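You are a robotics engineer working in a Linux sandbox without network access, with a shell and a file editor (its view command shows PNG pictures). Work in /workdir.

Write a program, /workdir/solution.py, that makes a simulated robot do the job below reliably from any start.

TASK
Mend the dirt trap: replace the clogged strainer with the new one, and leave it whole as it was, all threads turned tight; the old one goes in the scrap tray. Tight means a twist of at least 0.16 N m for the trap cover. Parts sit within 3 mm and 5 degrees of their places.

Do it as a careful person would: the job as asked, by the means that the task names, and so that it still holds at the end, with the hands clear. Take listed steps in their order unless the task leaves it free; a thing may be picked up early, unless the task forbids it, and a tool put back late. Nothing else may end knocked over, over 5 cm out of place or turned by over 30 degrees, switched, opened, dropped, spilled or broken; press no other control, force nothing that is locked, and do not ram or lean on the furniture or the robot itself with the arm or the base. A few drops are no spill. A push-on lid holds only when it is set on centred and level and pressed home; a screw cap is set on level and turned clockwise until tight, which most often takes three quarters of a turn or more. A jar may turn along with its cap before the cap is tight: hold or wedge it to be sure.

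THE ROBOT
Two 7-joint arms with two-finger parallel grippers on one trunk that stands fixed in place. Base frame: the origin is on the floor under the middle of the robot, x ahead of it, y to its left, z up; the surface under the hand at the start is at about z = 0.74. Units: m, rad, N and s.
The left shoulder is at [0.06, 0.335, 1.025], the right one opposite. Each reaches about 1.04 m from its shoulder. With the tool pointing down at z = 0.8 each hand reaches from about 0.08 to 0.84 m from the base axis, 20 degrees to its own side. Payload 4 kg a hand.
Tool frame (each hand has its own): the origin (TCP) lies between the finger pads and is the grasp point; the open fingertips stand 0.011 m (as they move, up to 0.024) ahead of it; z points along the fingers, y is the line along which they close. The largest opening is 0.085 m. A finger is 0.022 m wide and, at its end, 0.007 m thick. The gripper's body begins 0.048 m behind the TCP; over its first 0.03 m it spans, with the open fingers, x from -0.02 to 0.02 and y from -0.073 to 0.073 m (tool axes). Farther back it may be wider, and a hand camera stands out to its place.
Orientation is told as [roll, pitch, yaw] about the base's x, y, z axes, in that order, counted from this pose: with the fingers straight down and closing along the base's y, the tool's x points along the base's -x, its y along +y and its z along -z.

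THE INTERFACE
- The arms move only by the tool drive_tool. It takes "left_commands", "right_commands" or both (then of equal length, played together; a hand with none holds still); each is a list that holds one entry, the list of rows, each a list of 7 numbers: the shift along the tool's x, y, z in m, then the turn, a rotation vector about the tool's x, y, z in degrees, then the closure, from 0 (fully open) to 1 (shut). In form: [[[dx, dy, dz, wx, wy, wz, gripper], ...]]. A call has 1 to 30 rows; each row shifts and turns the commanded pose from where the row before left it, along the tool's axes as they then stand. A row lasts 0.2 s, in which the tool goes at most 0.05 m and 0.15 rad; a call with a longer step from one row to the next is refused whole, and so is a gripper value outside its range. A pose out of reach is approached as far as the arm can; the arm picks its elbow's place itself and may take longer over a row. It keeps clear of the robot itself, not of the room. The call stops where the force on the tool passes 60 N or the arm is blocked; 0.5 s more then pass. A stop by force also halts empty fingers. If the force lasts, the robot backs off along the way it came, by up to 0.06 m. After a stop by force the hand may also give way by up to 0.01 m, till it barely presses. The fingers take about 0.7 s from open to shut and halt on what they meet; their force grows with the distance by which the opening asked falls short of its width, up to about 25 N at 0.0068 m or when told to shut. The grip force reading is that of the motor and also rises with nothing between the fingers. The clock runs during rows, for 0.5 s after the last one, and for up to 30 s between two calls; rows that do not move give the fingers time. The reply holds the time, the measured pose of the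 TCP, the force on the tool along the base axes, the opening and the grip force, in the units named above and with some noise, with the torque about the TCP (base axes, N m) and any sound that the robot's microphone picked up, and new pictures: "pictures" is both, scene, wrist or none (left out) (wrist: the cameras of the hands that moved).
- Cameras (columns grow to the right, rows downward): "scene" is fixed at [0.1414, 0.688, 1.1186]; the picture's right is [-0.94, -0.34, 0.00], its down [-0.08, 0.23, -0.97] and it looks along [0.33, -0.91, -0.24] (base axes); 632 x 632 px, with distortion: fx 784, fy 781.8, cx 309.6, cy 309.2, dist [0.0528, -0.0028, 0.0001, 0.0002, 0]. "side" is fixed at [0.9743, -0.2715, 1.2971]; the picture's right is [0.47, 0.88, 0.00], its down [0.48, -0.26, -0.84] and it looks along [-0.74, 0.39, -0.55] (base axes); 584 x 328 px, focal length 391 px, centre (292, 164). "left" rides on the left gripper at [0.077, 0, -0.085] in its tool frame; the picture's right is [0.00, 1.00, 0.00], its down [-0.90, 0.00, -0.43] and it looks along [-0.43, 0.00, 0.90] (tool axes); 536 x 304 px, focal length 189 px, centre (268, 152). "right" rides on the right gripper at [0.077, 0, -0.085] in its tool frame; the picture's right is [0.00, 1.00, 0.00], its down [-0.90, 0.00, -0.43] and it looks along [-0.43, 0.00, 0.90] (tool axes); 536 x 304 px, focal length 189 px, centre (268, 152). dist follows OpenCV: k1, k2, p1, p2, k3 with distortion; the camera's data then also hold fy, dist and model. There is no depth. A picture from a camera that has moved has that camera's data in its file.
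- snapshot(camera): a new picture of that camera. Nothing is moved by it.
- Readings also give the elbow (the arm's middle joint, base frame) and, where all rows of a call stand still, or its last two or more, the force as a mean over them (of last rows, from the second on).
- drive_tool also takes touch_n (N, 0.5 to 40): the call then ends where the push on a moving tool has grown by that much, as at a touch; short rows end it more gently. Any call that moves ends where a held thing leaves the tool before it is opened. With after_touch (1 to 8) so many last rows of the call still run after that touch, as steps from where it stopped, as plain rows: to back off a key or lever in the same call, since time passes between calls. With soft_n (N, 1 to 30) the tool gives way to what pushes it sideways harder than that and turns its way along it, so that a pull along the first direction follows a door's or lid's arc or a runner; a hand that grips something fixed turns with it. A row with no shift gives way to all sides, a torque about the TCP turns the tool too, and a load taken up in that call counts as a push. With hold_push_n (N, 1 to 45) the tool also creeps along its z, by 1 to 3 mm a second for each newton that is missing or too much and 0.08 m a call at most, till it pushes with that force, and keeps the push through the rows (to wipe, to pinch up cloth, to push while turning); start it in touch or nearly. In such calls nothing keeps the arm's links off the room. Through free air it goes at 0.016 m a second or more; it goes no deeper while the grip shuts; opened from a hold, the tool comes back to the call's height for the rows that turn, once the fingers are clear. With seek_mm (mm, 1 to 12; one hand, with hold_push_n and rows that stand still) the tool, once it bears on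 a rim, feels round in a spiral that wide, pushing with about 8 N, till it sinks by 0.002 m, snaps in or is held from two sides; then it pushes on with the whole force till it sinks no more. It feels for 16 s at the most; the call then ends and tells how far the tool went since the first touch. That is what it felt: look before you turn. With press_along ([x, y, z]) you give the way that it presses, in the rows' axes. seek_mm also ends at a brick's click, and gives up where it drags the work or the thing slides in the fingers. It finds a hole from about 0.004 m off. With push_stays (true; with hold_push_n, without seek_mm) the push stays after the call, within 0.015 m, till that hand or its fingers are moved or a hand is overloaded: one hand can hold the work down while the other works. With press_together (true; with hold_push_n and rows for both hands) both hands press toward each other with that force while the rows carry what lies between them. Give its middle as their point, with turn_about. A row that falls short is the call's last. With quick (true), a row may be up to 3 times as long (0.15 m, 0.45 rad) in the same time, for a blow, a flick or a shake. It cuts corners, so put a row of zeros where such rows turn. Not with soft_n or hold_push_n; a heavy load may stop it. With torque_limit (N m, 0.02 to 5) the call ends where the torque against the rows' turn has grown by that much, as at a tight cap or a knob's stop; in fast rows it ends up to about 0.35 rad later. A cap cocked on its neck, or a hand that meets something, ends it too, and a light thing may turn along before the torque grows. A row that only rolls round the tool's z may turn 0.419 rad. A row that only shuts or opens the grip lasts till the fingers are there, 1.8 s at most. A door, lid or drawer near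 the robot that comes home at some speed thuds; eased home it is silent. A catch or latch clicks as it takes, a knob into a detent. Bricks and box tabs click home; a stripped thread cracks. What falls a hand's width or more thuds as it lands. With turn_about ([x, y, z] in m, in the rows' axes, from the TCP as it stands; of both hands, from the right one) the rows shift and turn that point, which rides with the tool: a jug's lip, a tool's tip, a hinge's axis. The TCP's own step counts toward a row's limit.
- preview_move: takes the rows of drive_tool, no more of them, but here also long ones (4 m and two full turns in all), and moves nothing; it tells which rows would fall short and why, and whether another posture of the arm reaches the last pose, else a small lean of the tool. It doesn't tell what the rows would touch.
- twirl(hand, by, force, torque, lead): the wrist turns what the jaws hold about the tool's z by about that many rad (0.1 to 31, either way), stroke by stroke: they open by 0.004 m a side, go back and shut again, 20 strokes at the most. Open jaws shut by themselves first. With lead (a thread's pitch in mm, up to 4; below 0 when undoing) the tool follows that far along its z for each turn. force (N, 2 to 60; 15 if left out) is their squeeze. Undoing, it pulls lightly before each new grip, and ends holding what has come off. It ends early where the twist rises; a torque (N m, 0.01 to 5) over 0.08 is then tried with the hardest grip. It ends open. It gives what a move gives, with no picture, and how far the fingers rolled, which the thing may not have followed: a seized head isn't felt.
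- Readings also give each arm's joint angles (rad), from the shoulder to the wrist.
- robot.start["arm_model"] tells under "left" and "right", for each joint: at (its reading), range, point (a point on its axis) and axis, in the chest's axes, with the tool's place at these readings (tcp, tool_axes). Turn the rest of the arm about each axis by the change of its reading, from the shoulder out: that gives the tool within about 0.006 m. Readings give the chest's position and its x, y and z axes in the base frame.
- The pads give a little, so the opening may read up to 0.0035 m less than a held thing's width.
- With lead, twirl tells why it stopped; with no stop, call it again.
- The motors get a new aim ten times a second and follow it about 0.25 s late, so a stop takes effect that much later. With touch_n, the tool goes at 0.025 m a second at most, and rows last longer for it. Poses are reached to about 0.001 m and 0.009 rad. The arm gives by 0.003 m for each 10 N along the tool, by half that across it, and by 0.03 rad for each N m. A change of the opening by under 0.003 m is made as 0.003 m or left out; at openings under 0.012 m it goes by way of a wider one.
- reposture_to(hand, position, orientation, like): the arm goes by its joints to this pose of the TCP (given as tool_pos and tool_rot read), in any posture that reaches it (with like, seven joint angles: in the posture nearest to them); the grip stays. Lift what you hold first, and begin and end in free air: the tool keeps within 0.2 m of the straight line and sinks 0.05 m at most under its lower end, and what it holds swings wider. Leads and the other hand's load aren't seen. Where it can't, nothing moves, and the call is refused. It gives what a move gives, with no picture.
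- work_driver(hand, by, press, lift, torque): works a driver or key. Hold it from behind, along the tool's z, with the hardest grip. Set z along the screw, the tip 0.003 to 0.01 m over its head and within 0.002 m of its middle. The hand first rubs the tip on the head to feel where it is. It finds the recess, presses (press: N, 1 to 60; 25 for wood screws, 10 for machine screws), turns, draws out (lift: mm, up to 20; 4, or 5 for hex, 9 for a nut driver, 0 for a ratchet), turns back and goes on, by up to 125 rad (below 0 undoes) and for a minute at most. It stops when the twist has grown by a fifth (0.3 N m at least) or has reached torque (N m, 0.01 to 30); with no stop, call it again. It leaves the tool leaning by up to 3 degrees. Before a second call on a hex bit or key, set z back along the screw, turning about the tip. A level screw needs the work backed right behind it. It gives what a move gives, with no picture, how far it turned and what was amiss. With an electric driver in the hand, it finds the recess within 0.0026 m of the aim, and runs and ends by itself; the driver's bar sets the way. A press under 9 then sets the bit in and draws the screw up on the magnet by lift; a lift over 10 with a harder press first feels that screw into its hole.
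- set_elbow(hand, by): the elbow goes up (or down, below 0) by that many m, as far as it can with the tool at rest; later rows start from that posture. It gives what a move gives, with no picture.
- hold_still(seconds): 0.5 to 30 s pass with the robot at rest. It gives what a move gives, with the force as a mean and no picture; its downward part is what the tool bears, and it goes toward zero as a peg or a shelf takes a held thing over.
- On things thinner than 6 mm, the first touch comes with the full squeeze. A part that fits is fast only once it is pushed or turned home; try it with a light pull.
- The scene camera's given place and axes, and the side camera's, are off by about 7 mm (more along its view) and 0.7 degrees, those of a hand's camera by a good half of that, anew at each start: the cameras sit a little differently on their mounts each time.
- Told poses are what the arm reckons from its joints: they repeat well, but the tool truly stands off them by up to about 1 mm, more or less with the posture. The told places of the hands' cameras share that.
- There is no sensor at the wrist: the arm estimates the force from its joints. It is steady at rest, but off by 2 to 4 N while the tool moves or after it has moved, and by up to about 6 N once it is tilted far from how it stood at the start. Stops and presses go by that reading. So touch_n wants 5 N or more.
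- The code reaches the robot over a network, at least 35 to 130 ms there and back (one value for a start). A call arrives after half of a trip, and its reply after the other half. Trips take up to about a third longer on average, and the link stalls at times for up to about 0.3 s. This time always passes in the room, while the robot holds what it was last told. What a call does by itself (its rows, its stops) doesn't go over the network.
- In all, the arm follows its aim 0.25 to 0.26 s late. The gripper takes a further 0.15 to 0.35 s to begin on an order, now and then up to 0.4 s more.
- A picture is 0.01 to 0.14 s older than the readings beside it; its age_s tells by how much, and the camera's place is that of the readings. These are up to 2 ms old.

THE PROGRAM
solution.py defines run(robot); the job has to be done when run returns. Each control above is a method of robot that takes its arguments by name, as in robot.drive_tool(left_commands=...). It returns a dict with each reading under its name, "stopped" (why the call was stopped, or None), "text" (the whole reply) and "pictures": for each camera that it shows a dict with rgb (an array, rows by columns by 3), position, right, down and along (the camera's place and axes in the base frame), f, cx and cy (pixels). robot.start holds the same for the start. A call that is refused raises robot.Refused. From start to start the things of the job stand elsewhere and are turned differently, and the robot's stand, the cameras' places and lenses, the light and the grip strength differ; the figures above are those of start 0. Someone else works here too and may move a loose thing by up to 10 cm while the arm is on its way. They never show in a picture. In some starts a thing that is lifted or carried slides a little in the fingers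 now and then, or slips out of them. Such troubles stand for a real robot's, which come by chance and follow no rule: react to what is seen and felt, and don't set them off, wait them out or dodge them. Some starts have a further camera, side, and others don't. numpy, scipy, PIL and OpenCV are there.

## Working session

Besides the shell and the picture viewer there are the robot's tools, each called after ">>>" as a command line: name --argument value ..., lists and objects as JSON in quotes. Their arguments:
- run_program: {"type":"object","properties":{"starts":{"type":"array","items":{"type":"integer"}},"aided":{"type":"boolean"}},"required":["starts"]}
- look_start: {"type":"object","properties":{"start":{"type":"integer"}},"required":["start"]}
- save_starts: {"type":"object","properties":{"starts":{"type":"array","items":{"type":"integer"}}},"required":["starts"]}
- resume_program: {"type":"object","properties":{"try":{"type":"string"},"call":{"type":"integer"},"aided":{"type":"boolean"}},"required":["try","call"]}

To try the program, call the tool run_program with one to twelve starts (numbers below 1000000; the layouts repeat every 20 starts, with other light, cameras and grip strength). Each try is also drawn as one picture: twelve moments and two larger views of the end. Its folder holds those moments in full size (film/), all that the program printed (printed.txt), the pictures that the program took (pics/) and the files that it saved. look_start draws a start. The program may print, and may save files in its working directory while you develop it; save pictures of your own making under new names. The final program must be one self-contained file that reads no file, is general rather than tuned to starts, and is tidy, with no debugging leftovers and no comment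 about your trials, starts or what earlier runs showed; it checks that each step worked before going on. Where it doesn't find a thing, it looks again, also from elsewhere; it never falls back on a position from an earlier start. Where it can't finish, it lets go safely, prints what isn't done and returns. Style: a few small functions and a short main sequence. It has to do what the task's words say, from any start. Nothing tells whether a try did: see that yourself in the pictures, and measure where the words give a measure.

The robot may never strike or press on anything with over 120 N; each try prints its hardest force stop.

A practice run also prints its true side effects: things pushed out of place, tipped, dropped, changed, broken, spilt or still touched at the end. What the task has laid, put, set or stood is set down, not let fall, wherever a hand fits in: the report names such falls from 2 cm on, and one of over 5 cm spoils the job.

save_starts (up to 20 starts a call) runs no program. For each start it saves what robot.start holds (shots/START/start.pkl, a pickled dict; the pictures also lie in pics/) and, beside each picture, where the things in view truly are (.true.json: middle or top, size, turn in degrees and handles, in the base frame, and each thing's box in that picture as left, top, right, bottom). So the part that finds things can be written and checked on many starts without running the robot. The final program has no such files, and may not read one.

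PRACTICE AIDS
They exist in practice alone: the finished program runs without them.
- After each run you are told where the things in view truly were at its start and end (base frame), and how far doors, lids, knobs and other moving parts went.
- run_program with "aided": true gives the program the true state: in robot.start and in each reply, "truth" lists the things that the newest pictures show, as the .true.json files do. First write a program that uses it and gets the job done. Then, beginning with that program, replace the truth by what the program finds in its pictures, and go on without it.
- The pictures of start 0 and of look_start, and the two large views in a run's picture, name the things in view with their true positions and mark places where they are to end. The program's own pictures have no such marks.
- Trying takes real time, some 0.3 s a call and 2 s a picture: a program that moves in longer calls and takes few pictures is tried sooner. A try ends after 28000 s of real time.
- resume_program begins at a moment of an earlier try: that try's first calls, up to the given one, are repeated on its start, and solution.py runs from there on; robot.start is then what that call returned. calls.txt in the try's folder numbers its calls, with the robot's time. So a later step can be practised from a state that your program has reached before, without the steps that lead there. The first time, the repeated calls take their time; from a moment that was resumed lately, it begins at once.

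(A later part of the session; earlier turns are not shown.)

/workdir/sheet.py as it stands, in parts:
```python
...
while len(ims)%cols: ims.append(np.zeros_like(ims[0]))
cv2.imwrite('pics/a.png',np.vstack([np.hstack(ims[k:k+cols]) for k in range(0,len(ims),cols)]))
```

>>> run_program --starts '[1,2,12,13,14,15,16,17,18,19,20,21]' --aided true

```text
start 1: the program ran to its end; ended at 182 s after 107 calls; force stops 0; side effects: none; picture: runs/012_start1/film.png
truly, at the start (base frame, m): new strainer middle [0.364, -0.17, 0.768], turned 161.0 degrees; trap cover middle [0.47, -0.09, 0.812], turned 180.0 degrees; trap scrap top [0.625, -0.05, 0.744], turned -180.0 degrees; scrap tray middle [0.625, -0.05, 0.754], turned -180.0 degrees
truly, at the end (base frame, m): new strainer middle [0.47, -0.09, 0.798], turned 165.0 degrees; trap cover middle [0.47, -0.09, 0.818], turned 122.0 degrees; clogged strainer middle [0.603, -0.061, 0.772], turned 176.0 degrees; trap scrap top [0.625, -0.05, 0.744], turned 180.0 degrees; scrap tray middle [0.625, -0.05, 0.754], turned 180.0 degrees
inhand trap  [-0.1  0.4  9.9] tilt 0
inhand clogg [-0.  -0.3 30.3] tilt 0
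inhand new s [-0.3 -0.2 30. ] tilt 0
inhand trap  [ 0.9  0.6 10.1] tilt 0

start 2: the program ran to its end; ended at 183 s after 107 calls; force stops 0; side effects: none; picture: runs/012_start2/film.png
truly, at the start (base frame, m): new strainer middle [0.392, 0.099, 0.768], turned 88.0 degrees; trap cover middle [0.42, 0.01, 0.812], turned -180.0 degrees; trap scrap top [0.278, 0.023, 0.744], turned 95.0 degrees; scrap tray middle [0.278, 0.023, 0.754], turned 95.0 degrees
truly, at the end (base frame, m): new strainer middle [0.42, 0.01, 0.798], turned 123.0 degrees; trap cover middle [0.42, 0.01, 0.818], turned 110.0 degrees; clogged strainer middle [0.264, 0.043, 0.772], turned 168.0 degrees; trap scrap top [0.278, 0.023, 0.744], turned 95.0 degrees; scrap tray middle [0.278, 0.023, 0.754], turned 95.0 degrees
inhand trap  [ 0.7 -0.6  9.6] tilt 0
inhand clogg [ 0.5 -0.2 29.9] tilt 0
inhand new s [ 0.4 -0.2 30.7] tilt 0
inhand trap  [ 0.4 -0.4 13.8] tilt 0

start 12: the program ran to its end; ended at 276 s after 137 calls; force stops 0; side effects: none; picture: runs/012_start12/film.png
truly, at the start (base frame, m): new strainer middle [0.372, 0.182, 0.768], turned 41.0 degrees; trap cover middle [0.42, 0.01, 0.812], turned -180.0 degrees; trap scrap top [0.575, 0.05, 0.744], turned -180.0 degrees; scrap tray middle [0.575, 0.05, 0.754], turned -180.0 degrees
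truly, at the end (base frame, m): new strainer middle [0.421, 0.01, 0.798], turned 26.0 degrees; trap cover middle [0.42, 0.01, 0.813], turned -74.0 degrees; clogged strainer middle [0.554, 0.062, 0.772], turned -167.0 degrees; trap scrap top [0.575, 0.05, 0.744], turned -180.0 degrees; scrap tray middle [0.575, 0.05, 0.754], turned -180.0 degrees; dial lid middle [0.82, -0.05, 0.746], turned -180.0 degrees
inhand trap  [-0.6  0.5  9.8] tilt 0
inhand clogg [-0.6  0.4 30.3] tilt 0
inhand new s [ 0.2  0.2 30. ] tilt 0
inhand trap  [0.7 0.  9.8] tilt 0

start 13: the program ran to its end; ended at 243 s after 127 calls; force stops 0; side effects: none; picture: runs/012_start13/film.png
truly, at the start (base frame, m): new strainer middle [0.324, -0.012, 0.768], turned 73.0 degrees; trap cover middle [0.47, -0.14, 0.812], turned -180.0 degrees; trap scrap top [0.625, -0.1, 0.744], turned -180.0 degrees; scrap tray middle [0.625, -0.1, 0.754], turned -180.0 degrees
truly, at the end (base frame, m): new strainer middle [0.47, -0.139, 0.798], turned 47.0 degrees; trap cover middle [0.47, -0.14, 0.815], turned -141.0 degrees; clogged strainer middle [0.602, -0.11, 0.772], turned 178.0 degrees; trap scrap top [0.625, -0.1, 0.744], turned -180.0 degrees; scrap tray middle [0.625, -0.1, 0.754], turned -180.0 degrees
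inhand trap  [-0.7  0.6 10.6] tilt 0
inhand clogg [ 0.9  0.7 30.6] tilt 0
inhand new s [ 0.1  0.7 30.4] tilt 0
inhand trap  [ 0.1  1.1 10. ] tilt 0

start 14: the program ran to its end; ended at 283 s after 142 calls; force stops 0; side effects: none; picture: runs/012_start14/film.png
truly, at the start (base frame, m): new strainer middle [0.412, 0.055, 0.768], turned -87.0 degrees; trap cover middle [0.52, -0.04, 0.812], turned 180.0 degrees; trap scrap top [0.675, 0.0, 0.744], turned -180.0 degrees; scrap tray middle [0.675, 0.0, 0.754], turned -180.0 degrees
truly, at the end (base frame, m): new strainer middle [0.52, -0.04, 0.798], turned -102.0 degrees; trap cover middle [0.52, -0.04, 0.812], turned 151.0 degrees; clogged strainer middle [0.654, -0.012, 0.772], turned 169.0 degrees; trap scrap top [0.675, 0.0, 0.744], turned 180.0 degrees; scrap tray middle [0.675, 0.0, 0.754], turned 180.0 degrees; dial lid middle [0.92, -0.1, 0.746], turned 180.0 degrees
inhand trap  [-0.4  0.6 10. ] tilt 0
inhand clogg [-0.2 -0.4 30.3] tilt 0
inhand new s [-0.3 -0.1 29.7] tilt 1
inhand trap  [ 0.8  0.  10.8] tilt 0

start 15: the program ran to its end; ended at 271 s after 137 calls; force stops 0; side effects: none; picture: runs/012_start15/film.png
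truly, at the start (base frame, m): new strainer middle [0.35, -0.077, 0.768], turned -158.0 degrees; trap cover middle [0.47, -0.09, 0.812], turned -180.0 degrees; trap scrap top [0.625, -0.05, 0.744], turned -180.0 degrees; scrap tray middle [0.625, -0.05, 0.754], turned -180.0 degrees
truly, at the end (base frame, m): new strainer middle [0.47, -0.089, 0.798], turned -167.0 degrees; trap cover middle [0.47, -0.09, 0.813], turned -70.0 degrees; clogged strainer middle [0.604, -0.061, 0.772], turned 176.0 degrees; trap scrap top [0.625, -0.05, 0.744], turned -180.0 degrees; scrap tray middle [0.625, -0.05, 0.754], turned -180.0 degrees; dial lid middle [0.87, -0.15, 0.746], turned -180.0 degrees
inhand trap  [ 0.3 -0.2 10.4] tilt 0
inhand clogg [-0.2 -0.3 29.9] tilt 0
inhand new s [ 0.4  0.  29.8] tilt 1
inhand trap  [-0.7 -0.4  8.9] tilt 0

start 16: the program ran to its end; ended at 287 s after 142 calls; force stops 0; side effects: none; picture: runs/012_start16/film.png
truly, at the start (base frame, m): new strainer middle [0.459, -0.198, 0.768], turned 162.0 degrees; trap cover middle [0.47, -0.09, 0.812], turned -180.0 degrees; trap scrap top [0.625, -0.05, 0.744], turned -180.0 degrees; scrap tray middle [0.625, -0.05, 0.754], turned -180.0 degrees
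truly, at the end (base frame, m): new strainer middle [0.47, -0.09, 0.798], turned 107.0 degrees; trap cover middle [0.47, -0.09, 0.812], turned 144.0 degrees; clogged strainer middle [0.603, -0.061, 0.772], turned 176.0 degrees; trap scrap top [0.625, -0.05, 0.744], turned -180.0 degrees; scrap tray middle [0.625, -0.05, 0.754], turned -180.0 degrees; dial lid middle [0.87, -0.15, 0.746], turned -180.0 degrees
inhand trap  [ 0.5 -0.7  9.3] tilt 0
inhand clogg [ 0.1 -0.5 29.3] tilt 1
inhand new s [ 0.4 -0.5 30.2] tilt 1
inhand trap  [-0.6 -0.8 10.2] tilt 0

start 17: the program ran to its end; ended at 303 s after 148 calls; force stops 0; side effects: none; picture: runs/012_start17/film.png
truly, at the start (base frame, m): new strainer middle [0.303, -0.017, 0.768], turned 130.0 degrees; trap cover middle [0.47, 0.01, 0.812], turned -180.0 degrees; trap scrap top [0.625, 0.05, 0.744], turned -180.0 degrees; scrap tray middle [0.625, 0.05, 0.754], turned -180.0 degrees
truly, at the end (base frame, m): new strainer middle [0.469, 0.009, 0.798], turned 147.0 degrees; trap cover middle [0.47, 0.01, 0.812], turned 91.0 degrees; clogged strainer middle [0.603, 0.061, 0.772], turned -168.0 degrees; trap scrap top [0.625, 0.05, 0.744], turned -180.0 degrees; scrap tray middle [0.625, 0.05, 0.754], turned -180.0 degrees
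inhand trap  [ 0.9 -0.6 10.1] tilt 0
inhand clogg [-0.  -0.6 30.1] tilt 1
inhand new s [-0.4 -1.2 30.2] tilt 0
MOVED trap cover [0.374 0.099 0.762] [0.307 0.075 0.762]
MOVED trap cover [0.307 0.075 0.762] [0.288 0.069 0.762]
inhand trap  [ 0.7 -1.  10.5] tilt 0

start 18: the program ran to its end; ended at 251 s after 127 calls; force stops 0; side effects: none; picture: runs/012_start18/film.png
truly, at the start (base frame, m): new strainer middle [0.398, 0.111, 0.768], turned 68.0 degrees; trap cover middle [0.47, -0.04, 0.812], turned 180.0 degrees; trap scrap top [0.625, 0.0, 0.744], turned -180.0 degrees; scrap tray middle [0.625, 0.0, 0.754], turned -180.0 degrees
truly, at the end (base frame, m): new strainer middle [0.469, -0.039, 0.798], turned 51.0 degrees; trap cover middle [0.47, -0.04, 0.815], turned -78.0 degrees; clogged strainer middle [0.604, -0.013, 0.772], turned 175.0 degrees; trap scrap top [0.625, 0.0, 0.744], turned -180.0 degrees; scrap tray middle [0.625, 0.0, 0.754], turned -180.0 degrees; dial lid middle [0.87, -0.1, 0.746], turned 180.0 degrees
inhand trap  [ 0.3 -0.4 10. ] tilt 0
inhand clogg [ 0.3 -0.2 29.6] tilt 0
inhand new s [ 0.4  0.4 30.8] tilt 0
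inhand trap  [-0.3 -0.4 10.1] tilt 0

start 19: the program ran to its end; ended at 252 s after 127 calls; force stops 0; side effects: none; picture: runs/012_start19/film.png
truly, at the start (base frame, m): new strainer middle [0.235, 0.049, 0.768], turned 89.0 degrees; trap cover middle [0.42, 0.01, 0.812], turned 180.0 degrees; trap scrap top [0.408, 0.137, 0.744], turned -45.0 degrees; scrap tray middle [0.408, 0.137, 0.754], turned -45.0 degrees
truly, at the end (base frame, m): new strainer middle [0.42, 0.009, 0.798], turned 105.0 degrees; trap cover middle [0.42, 0.01, 0.815], turned -85.0 degrees; clogged strainer middle [0.387, 0.15, 0.772], turned -167.0 degrees; trap scrap top [0.408, 0.137, 0.744], turned -45.0 degrees; scrap tray middle [0.408, 0.137, 0.754], turned -45.0 degrees; dial lid middle [0.82, -0.05, 0.746], turned 180.0 degrees
inhand trap  [ 0.3 -0.1 10.3] tilt 0
inhand clogg [-0.1  0.2 30.2] tilt 0
inhand new s [-0.1 -0.1 29.6] tilt 0
inhand trap  [ 0.5 -0.3 10. ] tilt 0

start 20: the program ran to its end; ended at 281 s after 142 calls; force stops 0; side effects: none; picture: runs/012_start20/film.png
truly, at the start (base frame, m): new strainer middle [0.516, -0.064, 0.768], turned -67.0 degrees; trap cover middle [0.42, 0.01, 0.812], turned -180.0 degrees; trap scrap top [0.575, 0.05, 0.744], turned -180.0 degrees; scrap tray middle [0.575, 0.05, 0.754], turned -180.0 degrees
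truly, at the end (base frame, m): new strainer middle [0.421, 0.01, 0.798], turned -68.0 degrees; trap cover middle [0.42, 0.01, 0.812], turned 153.0 degrees; clogged strainer middle [0.553, 0.061, 0.772], turned -167.0 degrees; trap scrap top [0.575, 0.05, 0.744], turned -180.0 degrees; scrap tray middle [0.575, 0.05, 0.754], turned -180.0 degrees
inhand trap  [-0.5 -0.4 10.3] tilt 0
inhand clogg [ 0.3 -0.2 30. ] tilt 0
inhand new s [ 0.2  0.4 30.7] tilt 0
inhand trap  [ 0.   0.3 10.3] tilt 0

start 21: the program ran to its end; ended at 284 s after 142 calls; force stops 0; side effects: none; picture: runs/012_start21/film.png
truly, at the start (base frame, m): new strainer middle [0.364, -0.17, 0.768], turned 161.0 degrees; trap cover middle [0.47, -0.09, 0.812], turned -180.0 degrees; trap scrap top [0.625, -0.05, 0.744], turned -180.0 degrees; scrap tray middle [0.625, -0.05, 0.754], turned -180.0 degrees
truly, at the end (base frame, m): new strainer middle [0.469, -0.089, 0.798], turned 164.0 degrees; trap cover middle [0.47, -0.09, 0.812], turned 149.0 degrees; clogged strainer middle [0.602, -0.061, 0.772], turned 176.0 degrees; trap scrap top [0.625, -0.05, 0.744], turned -180.0 degrees; scrap tray middle [0.625, -0.05, 0.754], turned -180.0 degrees; dial lid middle [0.87, -0.15, 0.746], turned -180.0 degrees
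inhand trap  [ 0.8 -0.9  9.8] tilt 0
inhand clogg [ 0.3 -0.7 28.8] tilt 1
inhand new s [ 0.  -0.8 29.7] tilt 1
inhand trap  [ 0.3 -1.2 10. ] tilt 0
```

```bash
cd /workdir && ls runs | tail -12 && for s in 1 2 13 18 12; do echo == $s; grep "^screw\|^touch" runs/012_start$s/log.txt | tail -5 | cut -c1-230; done; echo; grep "HELD" runs/012_start2/log.txt | tail -12 | cut -c1-220
```

```text
012_start1
012_start12
012_start13
012_start14
012_start15
012_start16
012_start17
012_start18
012_start19
012_start2
012_start20
012_start21
== 1
touch t 111.3 r [0.3524, -0.0338, 0.7721, 0.002, 0.0, 3.9392] F [-1.2, -0.2, -0.1] Tz 0.0 q37 [-0.3, -0.342] w 0.0496 36.5 HELD trap  [-0.4 -0.2 10.1] tilt 0 yaw 158.0 z 0.74 STOP stopped in row 7 (right hand): the force on the to
touch t 133.0 r [0.6035, -0.0616, 0.8017, -0.004, 0.0, 3.6132] F [-0.7, 0.4, 0.1] Tz 0.14 q37 [-0.258, -0.138] w 0.03 36.7 HELD clogg [ 0.7 -0.2 29.7] tilt 0 yaw 176.0 z 0.744 STOP stopped in row 7 (right hand): the force on the t
touch t 155.2 r [0.4707, -0.0901, 0.8279, -0.002, 0.002, 3.6772] F [-0.7, -1.3, -0.4] Tz -0.16 q37 [-0.297, -0.211] w 0.0288 37.3 HELD new s [-0.6 -0.4 29.9] tilt 0 yaw 165.0 z 0.77 STOP stopped in row 7 (right hand): the force on
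touch t 177.9 r [0.4694, -0.0903, 0.8284, 0.001, 0.0, 3.6832] F [-1.3, -0.8, -0.7] Tz -0.31 q37 [-0.297, -0.209] w 0.0492 34.7 HELD trap  [ 0.7  0.  10.4] tilt 0 yaw 138.0 z 0.796 STOP stopped in row 7 (right hand): the force on t
screw t 179.7 r [0.4693, -0.0901, 0.8283, 0.002, 0.0, 3.3972] F [-1.4, 0.6, 0.1] Tz 0.02 q37 [-0.215, -0.435] w 0.0492 33.5 HELD trap  [ 0.7  0.1 10.3] tilt 0 yaw 122.0 z 0.796 STOP stopped in row 4 (right hand): the torque grew b
== 2
touch t 111.8 l [0.5267, 0.0833, 0.7723, 0.0, -0.002, 2.653] F [0.2, -1.1, 1.5] Tz -0.08 q37 [0.391, 0.325] w 0.0488 37.4 HELD trap  [ 0.4  0.1 10.3] tilt 0 yaw 164.0 z 0.74 STOP stopped in row 7 (left hand): the force on the tool
touch t 132.8 l [0.2631, 0.0437, 0.8026, 0.0, 0.002, 2.182] F [0.9, -0.4, 1.7] Tz 0.03 q37 [0.258, 0.283] w 0.0292 39.9 HELD clogg [ 1.  -0.3 30.6] tilt 0 yaw 168.0 z 0.744 STOP stopped in row 6 (left hand): the force on the tool 
touch t 154.5 l [0.4197, 0.0102, 0.8283, -0.002, -0.002, 2.412] F [0.7, 0.8, 1.7] Tz -0.01 q37 [0.382, 0.281] w 0.0289 39.4 HELD new s [ 0.4  0.  30.3] tilt 0 yaw 123.0 z 0.77 STOP stopped in row 7 (left hand): the force on the to
touch t 176.5 l [0.4199, 0.01, 0.8318, 0.002, -0.002, 2.407] F [-1.3, -1.4, 0.8] Tz -0.09 q37 [0.379, 0.288] w 0.0488 39.7 HELD trap  [ 0.1 -0.1 13.8] tilt 0 yaw 152.0 z 0.796 STOP stopped in row 7 (left hand): the force on the to
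screw t 179.7 l [0.4196, 0.0098, 0.8313, 0.002, -0.002, 1.683] F [-1.2, -1.1, -0.1] Tz -0.15 q37 [0.164, 0.853] w 0.0488 38.7 HELD trap  [-0.1 -0.4 13.3] tilt 0 yaw 110.0 z 0.796 STOP stopped in row 8 (left hand): the torque grew 
== 13
screw t 181.2 r [0.4696, -0.1388, 0.828, 0.0, -0.002, 2.183] F [4.3, 2.3, -2.5] Tz 0.04 q37 [0.042, -1.358] w 0.0499 30.4 HELD trap  [ 1.2  0.4 10. ] tilt 0 yaw 64.0 z 0.796 
screw t 198.6 r [0.4701, -0.1392, 0.8267, 0.0, 0.002, 2.187] F [0.9, 0.4, 1.7] Tz 0.07 q37 [-0.384, -1.689] w 0.0493 30.7 HELD trap  [0.6 0.5 9.7] tilt 0 yaw -96.0 z 0.795 
screw t 212.7 r [0.47, -0.1395, 0.8266, -0.002, -0.005, 2.182] F [0.7, 2.0, 0.5] Tz 0.07 q37 [-1.0, -2.14] w 0.0496 30.9 HELD trap  [ 0.5  0.3 10.6] tilt 0 yaw 103.0 z 0.794 
screw t 227.2 r [0.4695, -0.1386, 0.8255, 0.0, 0.0, 2.182] F [0.0, 2.7, 1.4] Tz 0.08 q37 [-1.035, -2.171] w 0.0499 30.5 HELD trap  [ 1.4  0.4 10.5] tilt 0 yaw -57.0 z 0.793 
screw t 240.1 r [0.4694, -0.1397, 0.8252, -0.004, -0.004, 3.5242] F [1.1, -0.4, 0.7] Tz -0.06 q37 [-1.312, -0.983] w 0.0493 30.9 HELD trap  [ 0.5  0.5 10.2] tilt 0 yaw -141.0 z 0.793 STOP stopped in row 16 (right hand): the torque
== 18
screw t 191.4 r [0.4703, -0.041, 0.8279, -0.005, -0.005, 2.368] F [-2.3, -2.3, -2.1] Tz -0.03 q37 [0.059, -1.33] w 0.0491 41.1 HELD trap  [-0.9 -0.5  9.9] tilt 0 yaw 62.0 z 0.796 
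screw t 205.3 r [0.4696, -0.0403, 0.8265, 0.0, 0.0, 2.372] F [1.0, -2.3, -0.8] Tz -0.07 q37 [-0.367, -1.648] w 0.0497 42.3 HELD trap  [ 0.1 -0.5  9.5] tilt 0 yaw -98.0 z 0.795 
screw t 220.2 r [0.4698, -0.0404, 0.8267, 0.0, 0.002, 2.37] F [-0.2, 0.9, -2.1] Tz -0.11 q37 [-0.84, -1.977] w 0.0501 42.2 HELD trap  [-0.2 -0.4 10.7] tilt 0 yaw 102.0 z 0.794 
screw t 237.5 r [0.47, -0.0407, 0.8261, 0.0, 0.004, 2.367] F [1.7, -1.7, 0.9] Tz -0.12 q37 [-0.871, -2.004] w 0.0488 42.4 HELD trap  [-0.5 -0.5 11.1] tilt 0 yaw -58.0 z 0.793 
screw t 247.0 r [0.4697, -0.0402, 0.8251, 0.0, 0.0, 4.8222] F [0.1, 0.8, -0.5] Tz -0.2 q37 [-1.351, 0.199] w 0.0497 42.4 HELD trap  [ 0.2  0.3 10.1] tilt 0 yaw -78.0 z 0.793 STOP stopped in row 4 (right hand): the torque grew by t
== 12
screw t 216.9 l [0.4202, 0.011, 0.8261, -0.004, -0.002, 1.009] F [0.4, 3.1, 0.8] Tz 0.12 q37 [0.829, 2.002] w 0.0492 44.3 HELD trap  [ 1.  -0.3 10.1] tilt 0 yaw 105.0 z 0.794 
screw t 230.7 l [0.4202, 0.0107, 0.8254, -0.002, -0.003, 1.008] F [-1.5, 4.4, 0.4] Tz 0.22 q37 [0.92, 2.058] w 0.0496 44.8 HELD trap  [ 0.7 -0.2 10.4] tilt 0 yaw -56.0 z 0.793 
screw t 244.5 l [0.4199, 0.0107, 0.8249, 0.0, 0.0, 1.005] F [1.9, -0.2, -0.8] Tz 0.05 q37 [0.955, 2.087] w 0.0496 43.9 HELD trap  [ 0.5 -0.5 10.9] tilt 0 yaw 143.0 z 0.792 
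screw t 260.5 l [0.4201, 0.0108, 0.8234, 0.0, 0.002, 1.007] F [-0.9, 4.3, 0.2] Tz 0.18 q37 [0.983, 2.108] w 0.0488 44.2 HELD trap  [ 0.7 -0.3 10.4] tilt 0 yaw -17.0 z 0.791 
screw t 272.7 l [0.4199, 0.0104, 0.8241, 0.0, 0.0, 2.813] F [0.4, -0.7, 0.6] Tz -0.02 q37 [1.342, 0.494] w 0.0496 44.8 HELD trap  [ 0.2  0.3 11.1] tilt 0 yaw -74.0 z 0.791 STOP stopped in row 11 (left hand): the torque grew by the

grip t 155.8 l [0.4197, 0.0102, 0.8283, -0.002, -0.002, 2.412] F [0.9, 0.7, 1.1] Tz -0.01 q37 [0.382, 0.281] w 0.0599 0.1 HELD new s [ 0.4  0.  30.3] tilt 0 yaw 123.0 z 0.77 
gripped trap cover t 166.2 l [0.5272, 0.0826, 0.7724, -0.002, 0.0, 2.646] F [0.9, 0.2, 0.7] Tz 0.09 q37 [0.396, 0.333] w 0.0488 39.4 HELD trap  [-0.4 -0.2 10.4] tilt 0 yaw 164.0 z 0.74 
lifted trap cover t 167.3 l [0.5268, 0.0827, 0.8062, -0.002, 0.0, 2.646] F [0.7, 0.5, 0.0] Tz -0.07 q37 [0.414, 0.311] w 0.0488 38.9 HELD trap  [ 0.  -0.3 10.2] tilt 0 yaw 164.0 z 0.774 
lifted trap cover t 168.5 l [0.5269, 0.0829, 0.8396, -0.002, 0.0, 2.646] F [1.4, -0.8, -0.6] Tz 0.01 q37 [0.429, 0.288] w 0.0488 39.6 HELD trap  [ 0.  -0.1 10.6] tilt 0 yaw 164.0 z 0.807 
lifted trap cover t 169.7 l [0.5269, 0.0828, 0.8723, 0.007, 0.0, 2.648] F [0.3, -0.4, -1.0] Tz 0.03 q37 [0.461, 0.288] w 0.0488 39.2 HELD trap  [-0.  -0.3 10.3] tilt 0 yaw 164.0 z 0.84 
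half t 170.8 l [0.4728, 0.0468, 0.8719, -0.002, 0.0, 2.646] F [-0.2, 0.0, -0.2] Tz -0.09 q37 [0.459, 0.173] w 0.0488 39.4 HELD trap  [ 0.1 -0.3  9.9] tilt 0 yaw 164.0 z 0.839 
carried trap cover t 172.0 l [0.4194, 0.01, 0.8718, 0.0, 0.005, 2.405] F [0.8, 0.7, -0.2] Tz 0.08 q37 [0.387, 0.25] w 0.0488 39.1 HELD trap  [ 0.4 -0.4 13.8] tilt 0 yaw 152.0 z 0.836 
aim t 172.8 l [0.4199, 0.01, 0.8719, 0.002, 0.005, 2.407] F [0.8, 0.5, -0.4] Tz 0.08 q37 [0.387, 0.251] w 0.0488 39.6 HELD trap  [ 0.  -0.1 13.9] tilt 0 yaw 152.0 z 0.836 
low trap cover t 174.6 l [0.4191, 0.0105, 0.839, 0.002, -0.004, 2.405] F [0.2, 0.8, 0.7] Tz -0.16 q37 [0.386, 0.284] w 0.0488 39.3 HELD trap  [-0.4 -0.3 14. ] tilt 0 yaw 152.0 z 0.803 
touch t 176.5 l [0.4199, 0.01, 0.8318, 0.002, -0.002, 2.407] F [-1.3, -1.4, 0.8] Tz -0.09 q37 [0.379, 0.288] w 0.0488 39.7 HELD trap  [ 0.1 -0.1 13.8] tilt 0 yaw 152.0 z 0.796 STOP stopped in row 7 (left hand): the force
screw t 179.7 l [0.4196, 0.0098, 0.8313, 0.002, -0.002, 1.683] F [-1.2, -1.1, -0.1] Tz -0.15 q37 [0.164, 0.853] w 0.0488 38.7 HELD trap  [-0.1 -0.4 13.3] tilt 0 yaw 110.0 z 0.796 STOP stopped in row 8 (left hand): the to
grip t 181.0 l [0.4196, 0.0097, 0.8314, 0.002, -0.002, 1.683] F [-0.2, -0.4, 0.2] Tz -0.12 q37 [0.164, 0.853] w 0.0847 0.0 HELD trap  [-0.2 -0.5 13.4] tilt 0 yaw 110.0 z 0.796 
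```

```bash
cd /workdir && sed -n '/^pull/,$p' runs/011_start1/printed.txt | grep -v '^\.\.\.' | cut -c1-260 | head -70
```

```text
pull t 97.2 r [0.4704, -0.0904, 0.8327, -0.002, -0.004, 5.0792] F [1.7, 0.6, -1.2] Tz -0.24 q37 [-0.796, 0.833] w 0.0496 36.3 HELD trap  [ 0.6 -0.2 10.7] tilt 0 yaw -136.0 z 0.8 
lifted trap cover t 98.0 r [0.4703, -0.0901, 0.846, -0.002, -0.002, 5.0792] F [-0.4, -0.5, -1.5] Tz -0.43 q37 [-0.81, 0.848] w 0.0496 36.4 HELD trap  [ 0.2 -0.2 10. ] tilt 0 yaw -136.0 z 0.813 
lifted trap cover t 98.7 r [0.4705, -0.0905, 0.8593, -0.002, -0.004, 5.0792] F [0.5, -0.4, -0.4] Tz -0.36 q37 [-0.824, 0.864] w 0.0496 36.2 HELD trap  [-0.6  0.3 10.3] tilt 0 yaw -136.0 z 0.827 
lifted trap cover t 99.5 r [0.4701, -0.0903, 0.8721, -0.002, -0.002, 5.0792] F [-0.1, -0.6, -1.3] Tz -0.17 q37 [-0.838, 0.878] w 0.0492 34.9 HELD trap  [ 0.3  0.  10.1] tilt 0 yaw -140.0 z 0.84 
half t 100.6 r [0.411, -0.0626, 0.8726, -0.002, 0.005, 5.0792] F [0.2, -1.6, -0.8] Tz -0.09 q37 [-0.846, 0.747] w 0.0492 34.5 HELD trap  [ 0.5  0.2 10.6] tilt 0 yaw -140.0 z 0.84 
carried trap cover t 103.0 r [0.3524, -0.0347, 0.8722, -0.003, 0.004, 3.9482] F [-0.9, -1.3, -1.1] Tz -0.07 q37 [-0.555, -0.33] w 0.0492 34.9 HELD trap  [ 0.2  0.7 10.2] tilt 0 yaw 155.0 z 0.84 
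aim t 103.8 r [0.3524, -0.0342, 0.872, -0.003, 0.004, 3.9392] F [-0.9, -1.0, -1.4] Tz -0.02 q37 [-0.553, -0.337] w 0.0492 34.8 HELD trap  [ 0.5  0.3 10. ] tilt 0 yaw 155.0 z 0.839 
low trap cover t 105.6 r [0.3513, -0.0338, 0.8384, 0.004, -0.002, 3.9392] F [0.1, 0.6, -0.6] Tz -0.15 q37 [-0.506, -0.386] w 0.0348 1.4 HELD trap  [-1.6  1.  75.4] tilt 1 yaw 144.0 z 0.741 STOP stopped in row 4 (right hand): the held thing left the tool; the c
SLIPPED trap cover
slipped t 107.2 r [0.3511, -0.0336, 0.8999, -0.002, 0.002, 3.9412] F [-0.3, 0.4, 0.1] Tz -0.23 q37 [-0.571, -0.302] w 0.0853 0.1  
{'name': 'trap cover', 'centre': [0.353, -0.037, 0.762], 'size': [0.05, 0.05, 0.044], 'yaw': 144.0, 'tilt': 0, 'foot_top_z': [0.74, 0.784]}
go t 108.0 r [0.3508, -0.034, 0.8791, -0.004, 0.0, 3.9412] F [0.3, -1.1, 0.5] Tz 0.02 q37 [-0.55, -0.323] w 0.0853 0.0  
over trap cover t 108.7 r [0.3536, -0.0367, 0.8801, 0.004, 0.0, 3.9322] F [-1.1, -2.5, -0.1] Tz -0.05 q37 [-0.545, -0.326] w 0.0853 0.0  
near trap cover t 110.3 r [0.3522, -0.0373, 0.8341, 0.004, -0.002, 3.9322] F [-0.9, -0.4, -0.5] Tz -0.03 q37 [-0.49, -0.377] w 0.0853 0.0  
near trap cover t 111.5 r [0.3535, -0.0371, 0.8141, 0.002, 0.0, 3.9322] F [-1.3, -0.2, -0.7] Tz -0.09 q37 [-0.463, -0.398] w 0.0853 0.0  
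near trap cover t 112.2 r [0.3524, -0.0377, 0.806, 0.004, -0.002, 3.9322] F [-1.6, -0.4, -0.4] Tz 0.1 q37 [-0.45, -0.41] w 0.0853 0.0  
near trap cover t 113.5 r [0.3527, -0.0364, 0.7721, -0.006, 0.002, 3.9432] F [-0.6, 0.8, -0.9] Tz -0.15 q37 [-0.403, -0.433] w 0.0853 0.0  
gripped trap cover t 115.5 r [0.3528, -0.0366, 0.7724, -0.006, 0.003, 3.9432] F [-0.9, 0.7, -0.5] Tz -0.16 q37 [-0.403, -0.433] w 0.0496 36.2 HELD trap  [-0.2  0.5 10.4] tilt 0 yaw 144.0 z 0.74 
lifted trap cover t 116.9 r [0.353, -0.0367, 0.8067, 0.003, 0.002, 3.9412] F [-0.9, -0.3, 1.0] Tz -0.34 q37 [-0.447, -0.4] w 0.0388 0.1 HELD trap  [ 0.4 -0.6 44.7] tilt 0 yaw 146.0 z 0.74 STOP stopped in row 3 (right hand): the held thing left the tool; the co
SLIPPED trap cover
slipped t 118.8 r [0.353, -0.0363, 0.9, 0.0, 0.0, 3.9432] F [1.0, -0.7, -0.7] Tz -0.25 q37 [-0.548, -0.281] w 0.0853 0.1  
{'name': 'trap cover', 'centre': [0.361, -0.044, 0.762], 'size': [0.05, 0.05, 0.044], 'yaw': 146.0, 'tilt': 0, 'foot_top_z': [0.74, 0.784]}
go t 119.5 r [0.3523, -0.0367, 0.8797, 0.0, -0.002, 3.9442] F [-0.8, 0.5, -1.6] Tz -0.05 q37 [-0.529, -0.302] w 0.0853 0.1  
over trap cover t 120.3 r [0.3617, -0.0439, 0.88, 0.0, 0.0, 3.9062] F [-0.8, 1.3, -1.5] Tz -0.16 q37 [-0.517, -0.304] w 0.0853 0.0  
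near trap cover t 121.8 r [0.3607, -0.0444, 0.8339, 0.0, -0.002, 3.9072] F [-0.9, -0.5, -0.4] Tz 0.04 q37 [-0.466, -0.354] w 0.0853 0.0  
near trap cover t 122.8 r [0.3611, -0.0441, 0.8135, 0.0, -0.002, 3.9072] F [-0.4, -1.2, -0.3] Tz -0.15 q37 [-0.438, -0.375] w 0.0853 0.0  
near trap cover t 123.6 r [0.3614, -0.0441, 0.806, 0.0, -0.002, 3.9162] F [-1.5, -0.2, -0.4] Tz -0.19 q37 [-0.429, -0.377] w 0.0853 0.0  
near trap cover t 124.9 r [0.3611, -0.0436, 0.7717, 0.0, -0.002, 3.9152] F [-1.1, -0.1, -0.2] Tz -0.29 q37 [-0.377, -0.414] w 0.0853 0.1  
gripped trap cover t 127.0 r [0.3614, -0.044, 0.7721, 0.001, 0.005, 3.9092] F [-0.4, -0.4, 0.9] Tz -0.26 q37 [-0.372, -0.422] w 0.0488 35.5 HELD trap  [-0.3 -0.3 10.1] tilt 0 yaw 146.0 z 0.74 
lifted trap cover t 128.2 r [0.361, -0.044, 0.8061, 0.001, 0.005, 3.9092] F [-1.3, 0.5, -3.3] Tz -0.31 q37 [-0.442, -0.403] w 0.0488 35.9 HELD trap  [-0.1 -0.  10.1] tilt 0 yaw 146.0 z 0.774 
lifted trap cover t 129.3 r [0.3612, -0.0442, 0.8388, -0.001, 0.003, 3.9092] F [-0.9, -0.7, -1.3] Tz 0.01 q37 [-0.487, -0.36] w 0.0488 36.0 HELD trap  [-0.  -0.3  9.8] tilt 0 yaw 146.0 z 0.807 
lifted trap cover t 130.5 r [0.3611, -0.0439, 0.872, -0.002, 0.002, 3.9092] F [0.1, -1.4, -1.2] Tz -0.29 q37 [-0.522, -0.318] w 0.0384 0.0 HELD trap  [  6.2 -67.1 110.1] tilt 1 yaw 142.0 z 0.74 STOP stopped in row 3 (right hand): the held thing left the tool; 
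SLIPPED trap cover
slipped t 131.9 r [0.3612, -0.0442, 0.8997, 0.0, 0.0, 3.9092] F [-0.8, -0.9, -2.0] Tz -0.2 q37 [-0.545, -0.284] w 0.0853 0.2  
{'name': 'trap cover', 'centre': [0.319, 0.008, 0.762], 'size': [0.05, 0.05, 0.044], 'yaw': 141.0, 'tilt': 0, 'foot_top_z': [0.74, 0.784]}
FAILED gave up
```

```bash
cd /workdir && cat > logsheet.py <<'E'
import sys,pickle,cv2,numpy as np,glob
# usage: logsheet.py "glob" tag index cols scale [x0 y0 x1 y1]
def load(d): return pickle.load(open(d+'/log.pkl','rb'))
if __name__=='__main__':
    ds=sorted(glob.glob(sys.argv[1])); tag=sys.argv[2]; ix=int(sys.argv[3]); cols=int(sys.argv[4]); s=float(sys.argv[5]); box=list(map(int,sys.argv[6:10]))
    ims=[]
    for d in ds:
        L=[e for e in load(d) if e['tag']==tag and e['cam'] in('left','right')]
        if not L: continue
        im=L[ix]['pic']['rgb'][:,:,::-1]
        if box: im=im[box[1]:box[3],box[0]:box[2]]
        im=cv2.resize(im,None,fx=s,fy=s,interpolation=cv2.INTER_CUBIC if s>1 else cv2.INTER_AREA).copy()
        cv2.putText(im,d.split('/')[-1],(4,14),0,0.45,(0,255,255),1); ims.append(im)
    while len(ims)%cols: ims.append(np.zeros_like(ims[0]))
    cv2.imwrite('pics/a.png',np.vstack([np.hstack(ims[k:k+cols]) for k in range(0,len(ims),cols)]))
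E
python logsheet.py "runs/012_*" calib 0 3 1 && cp pics/a.png pics/b.png && python logsheet.py "runs/012_*" "carried new strainer" 0 4 2.2 180 90 356 270
```

```text
(no output)
```

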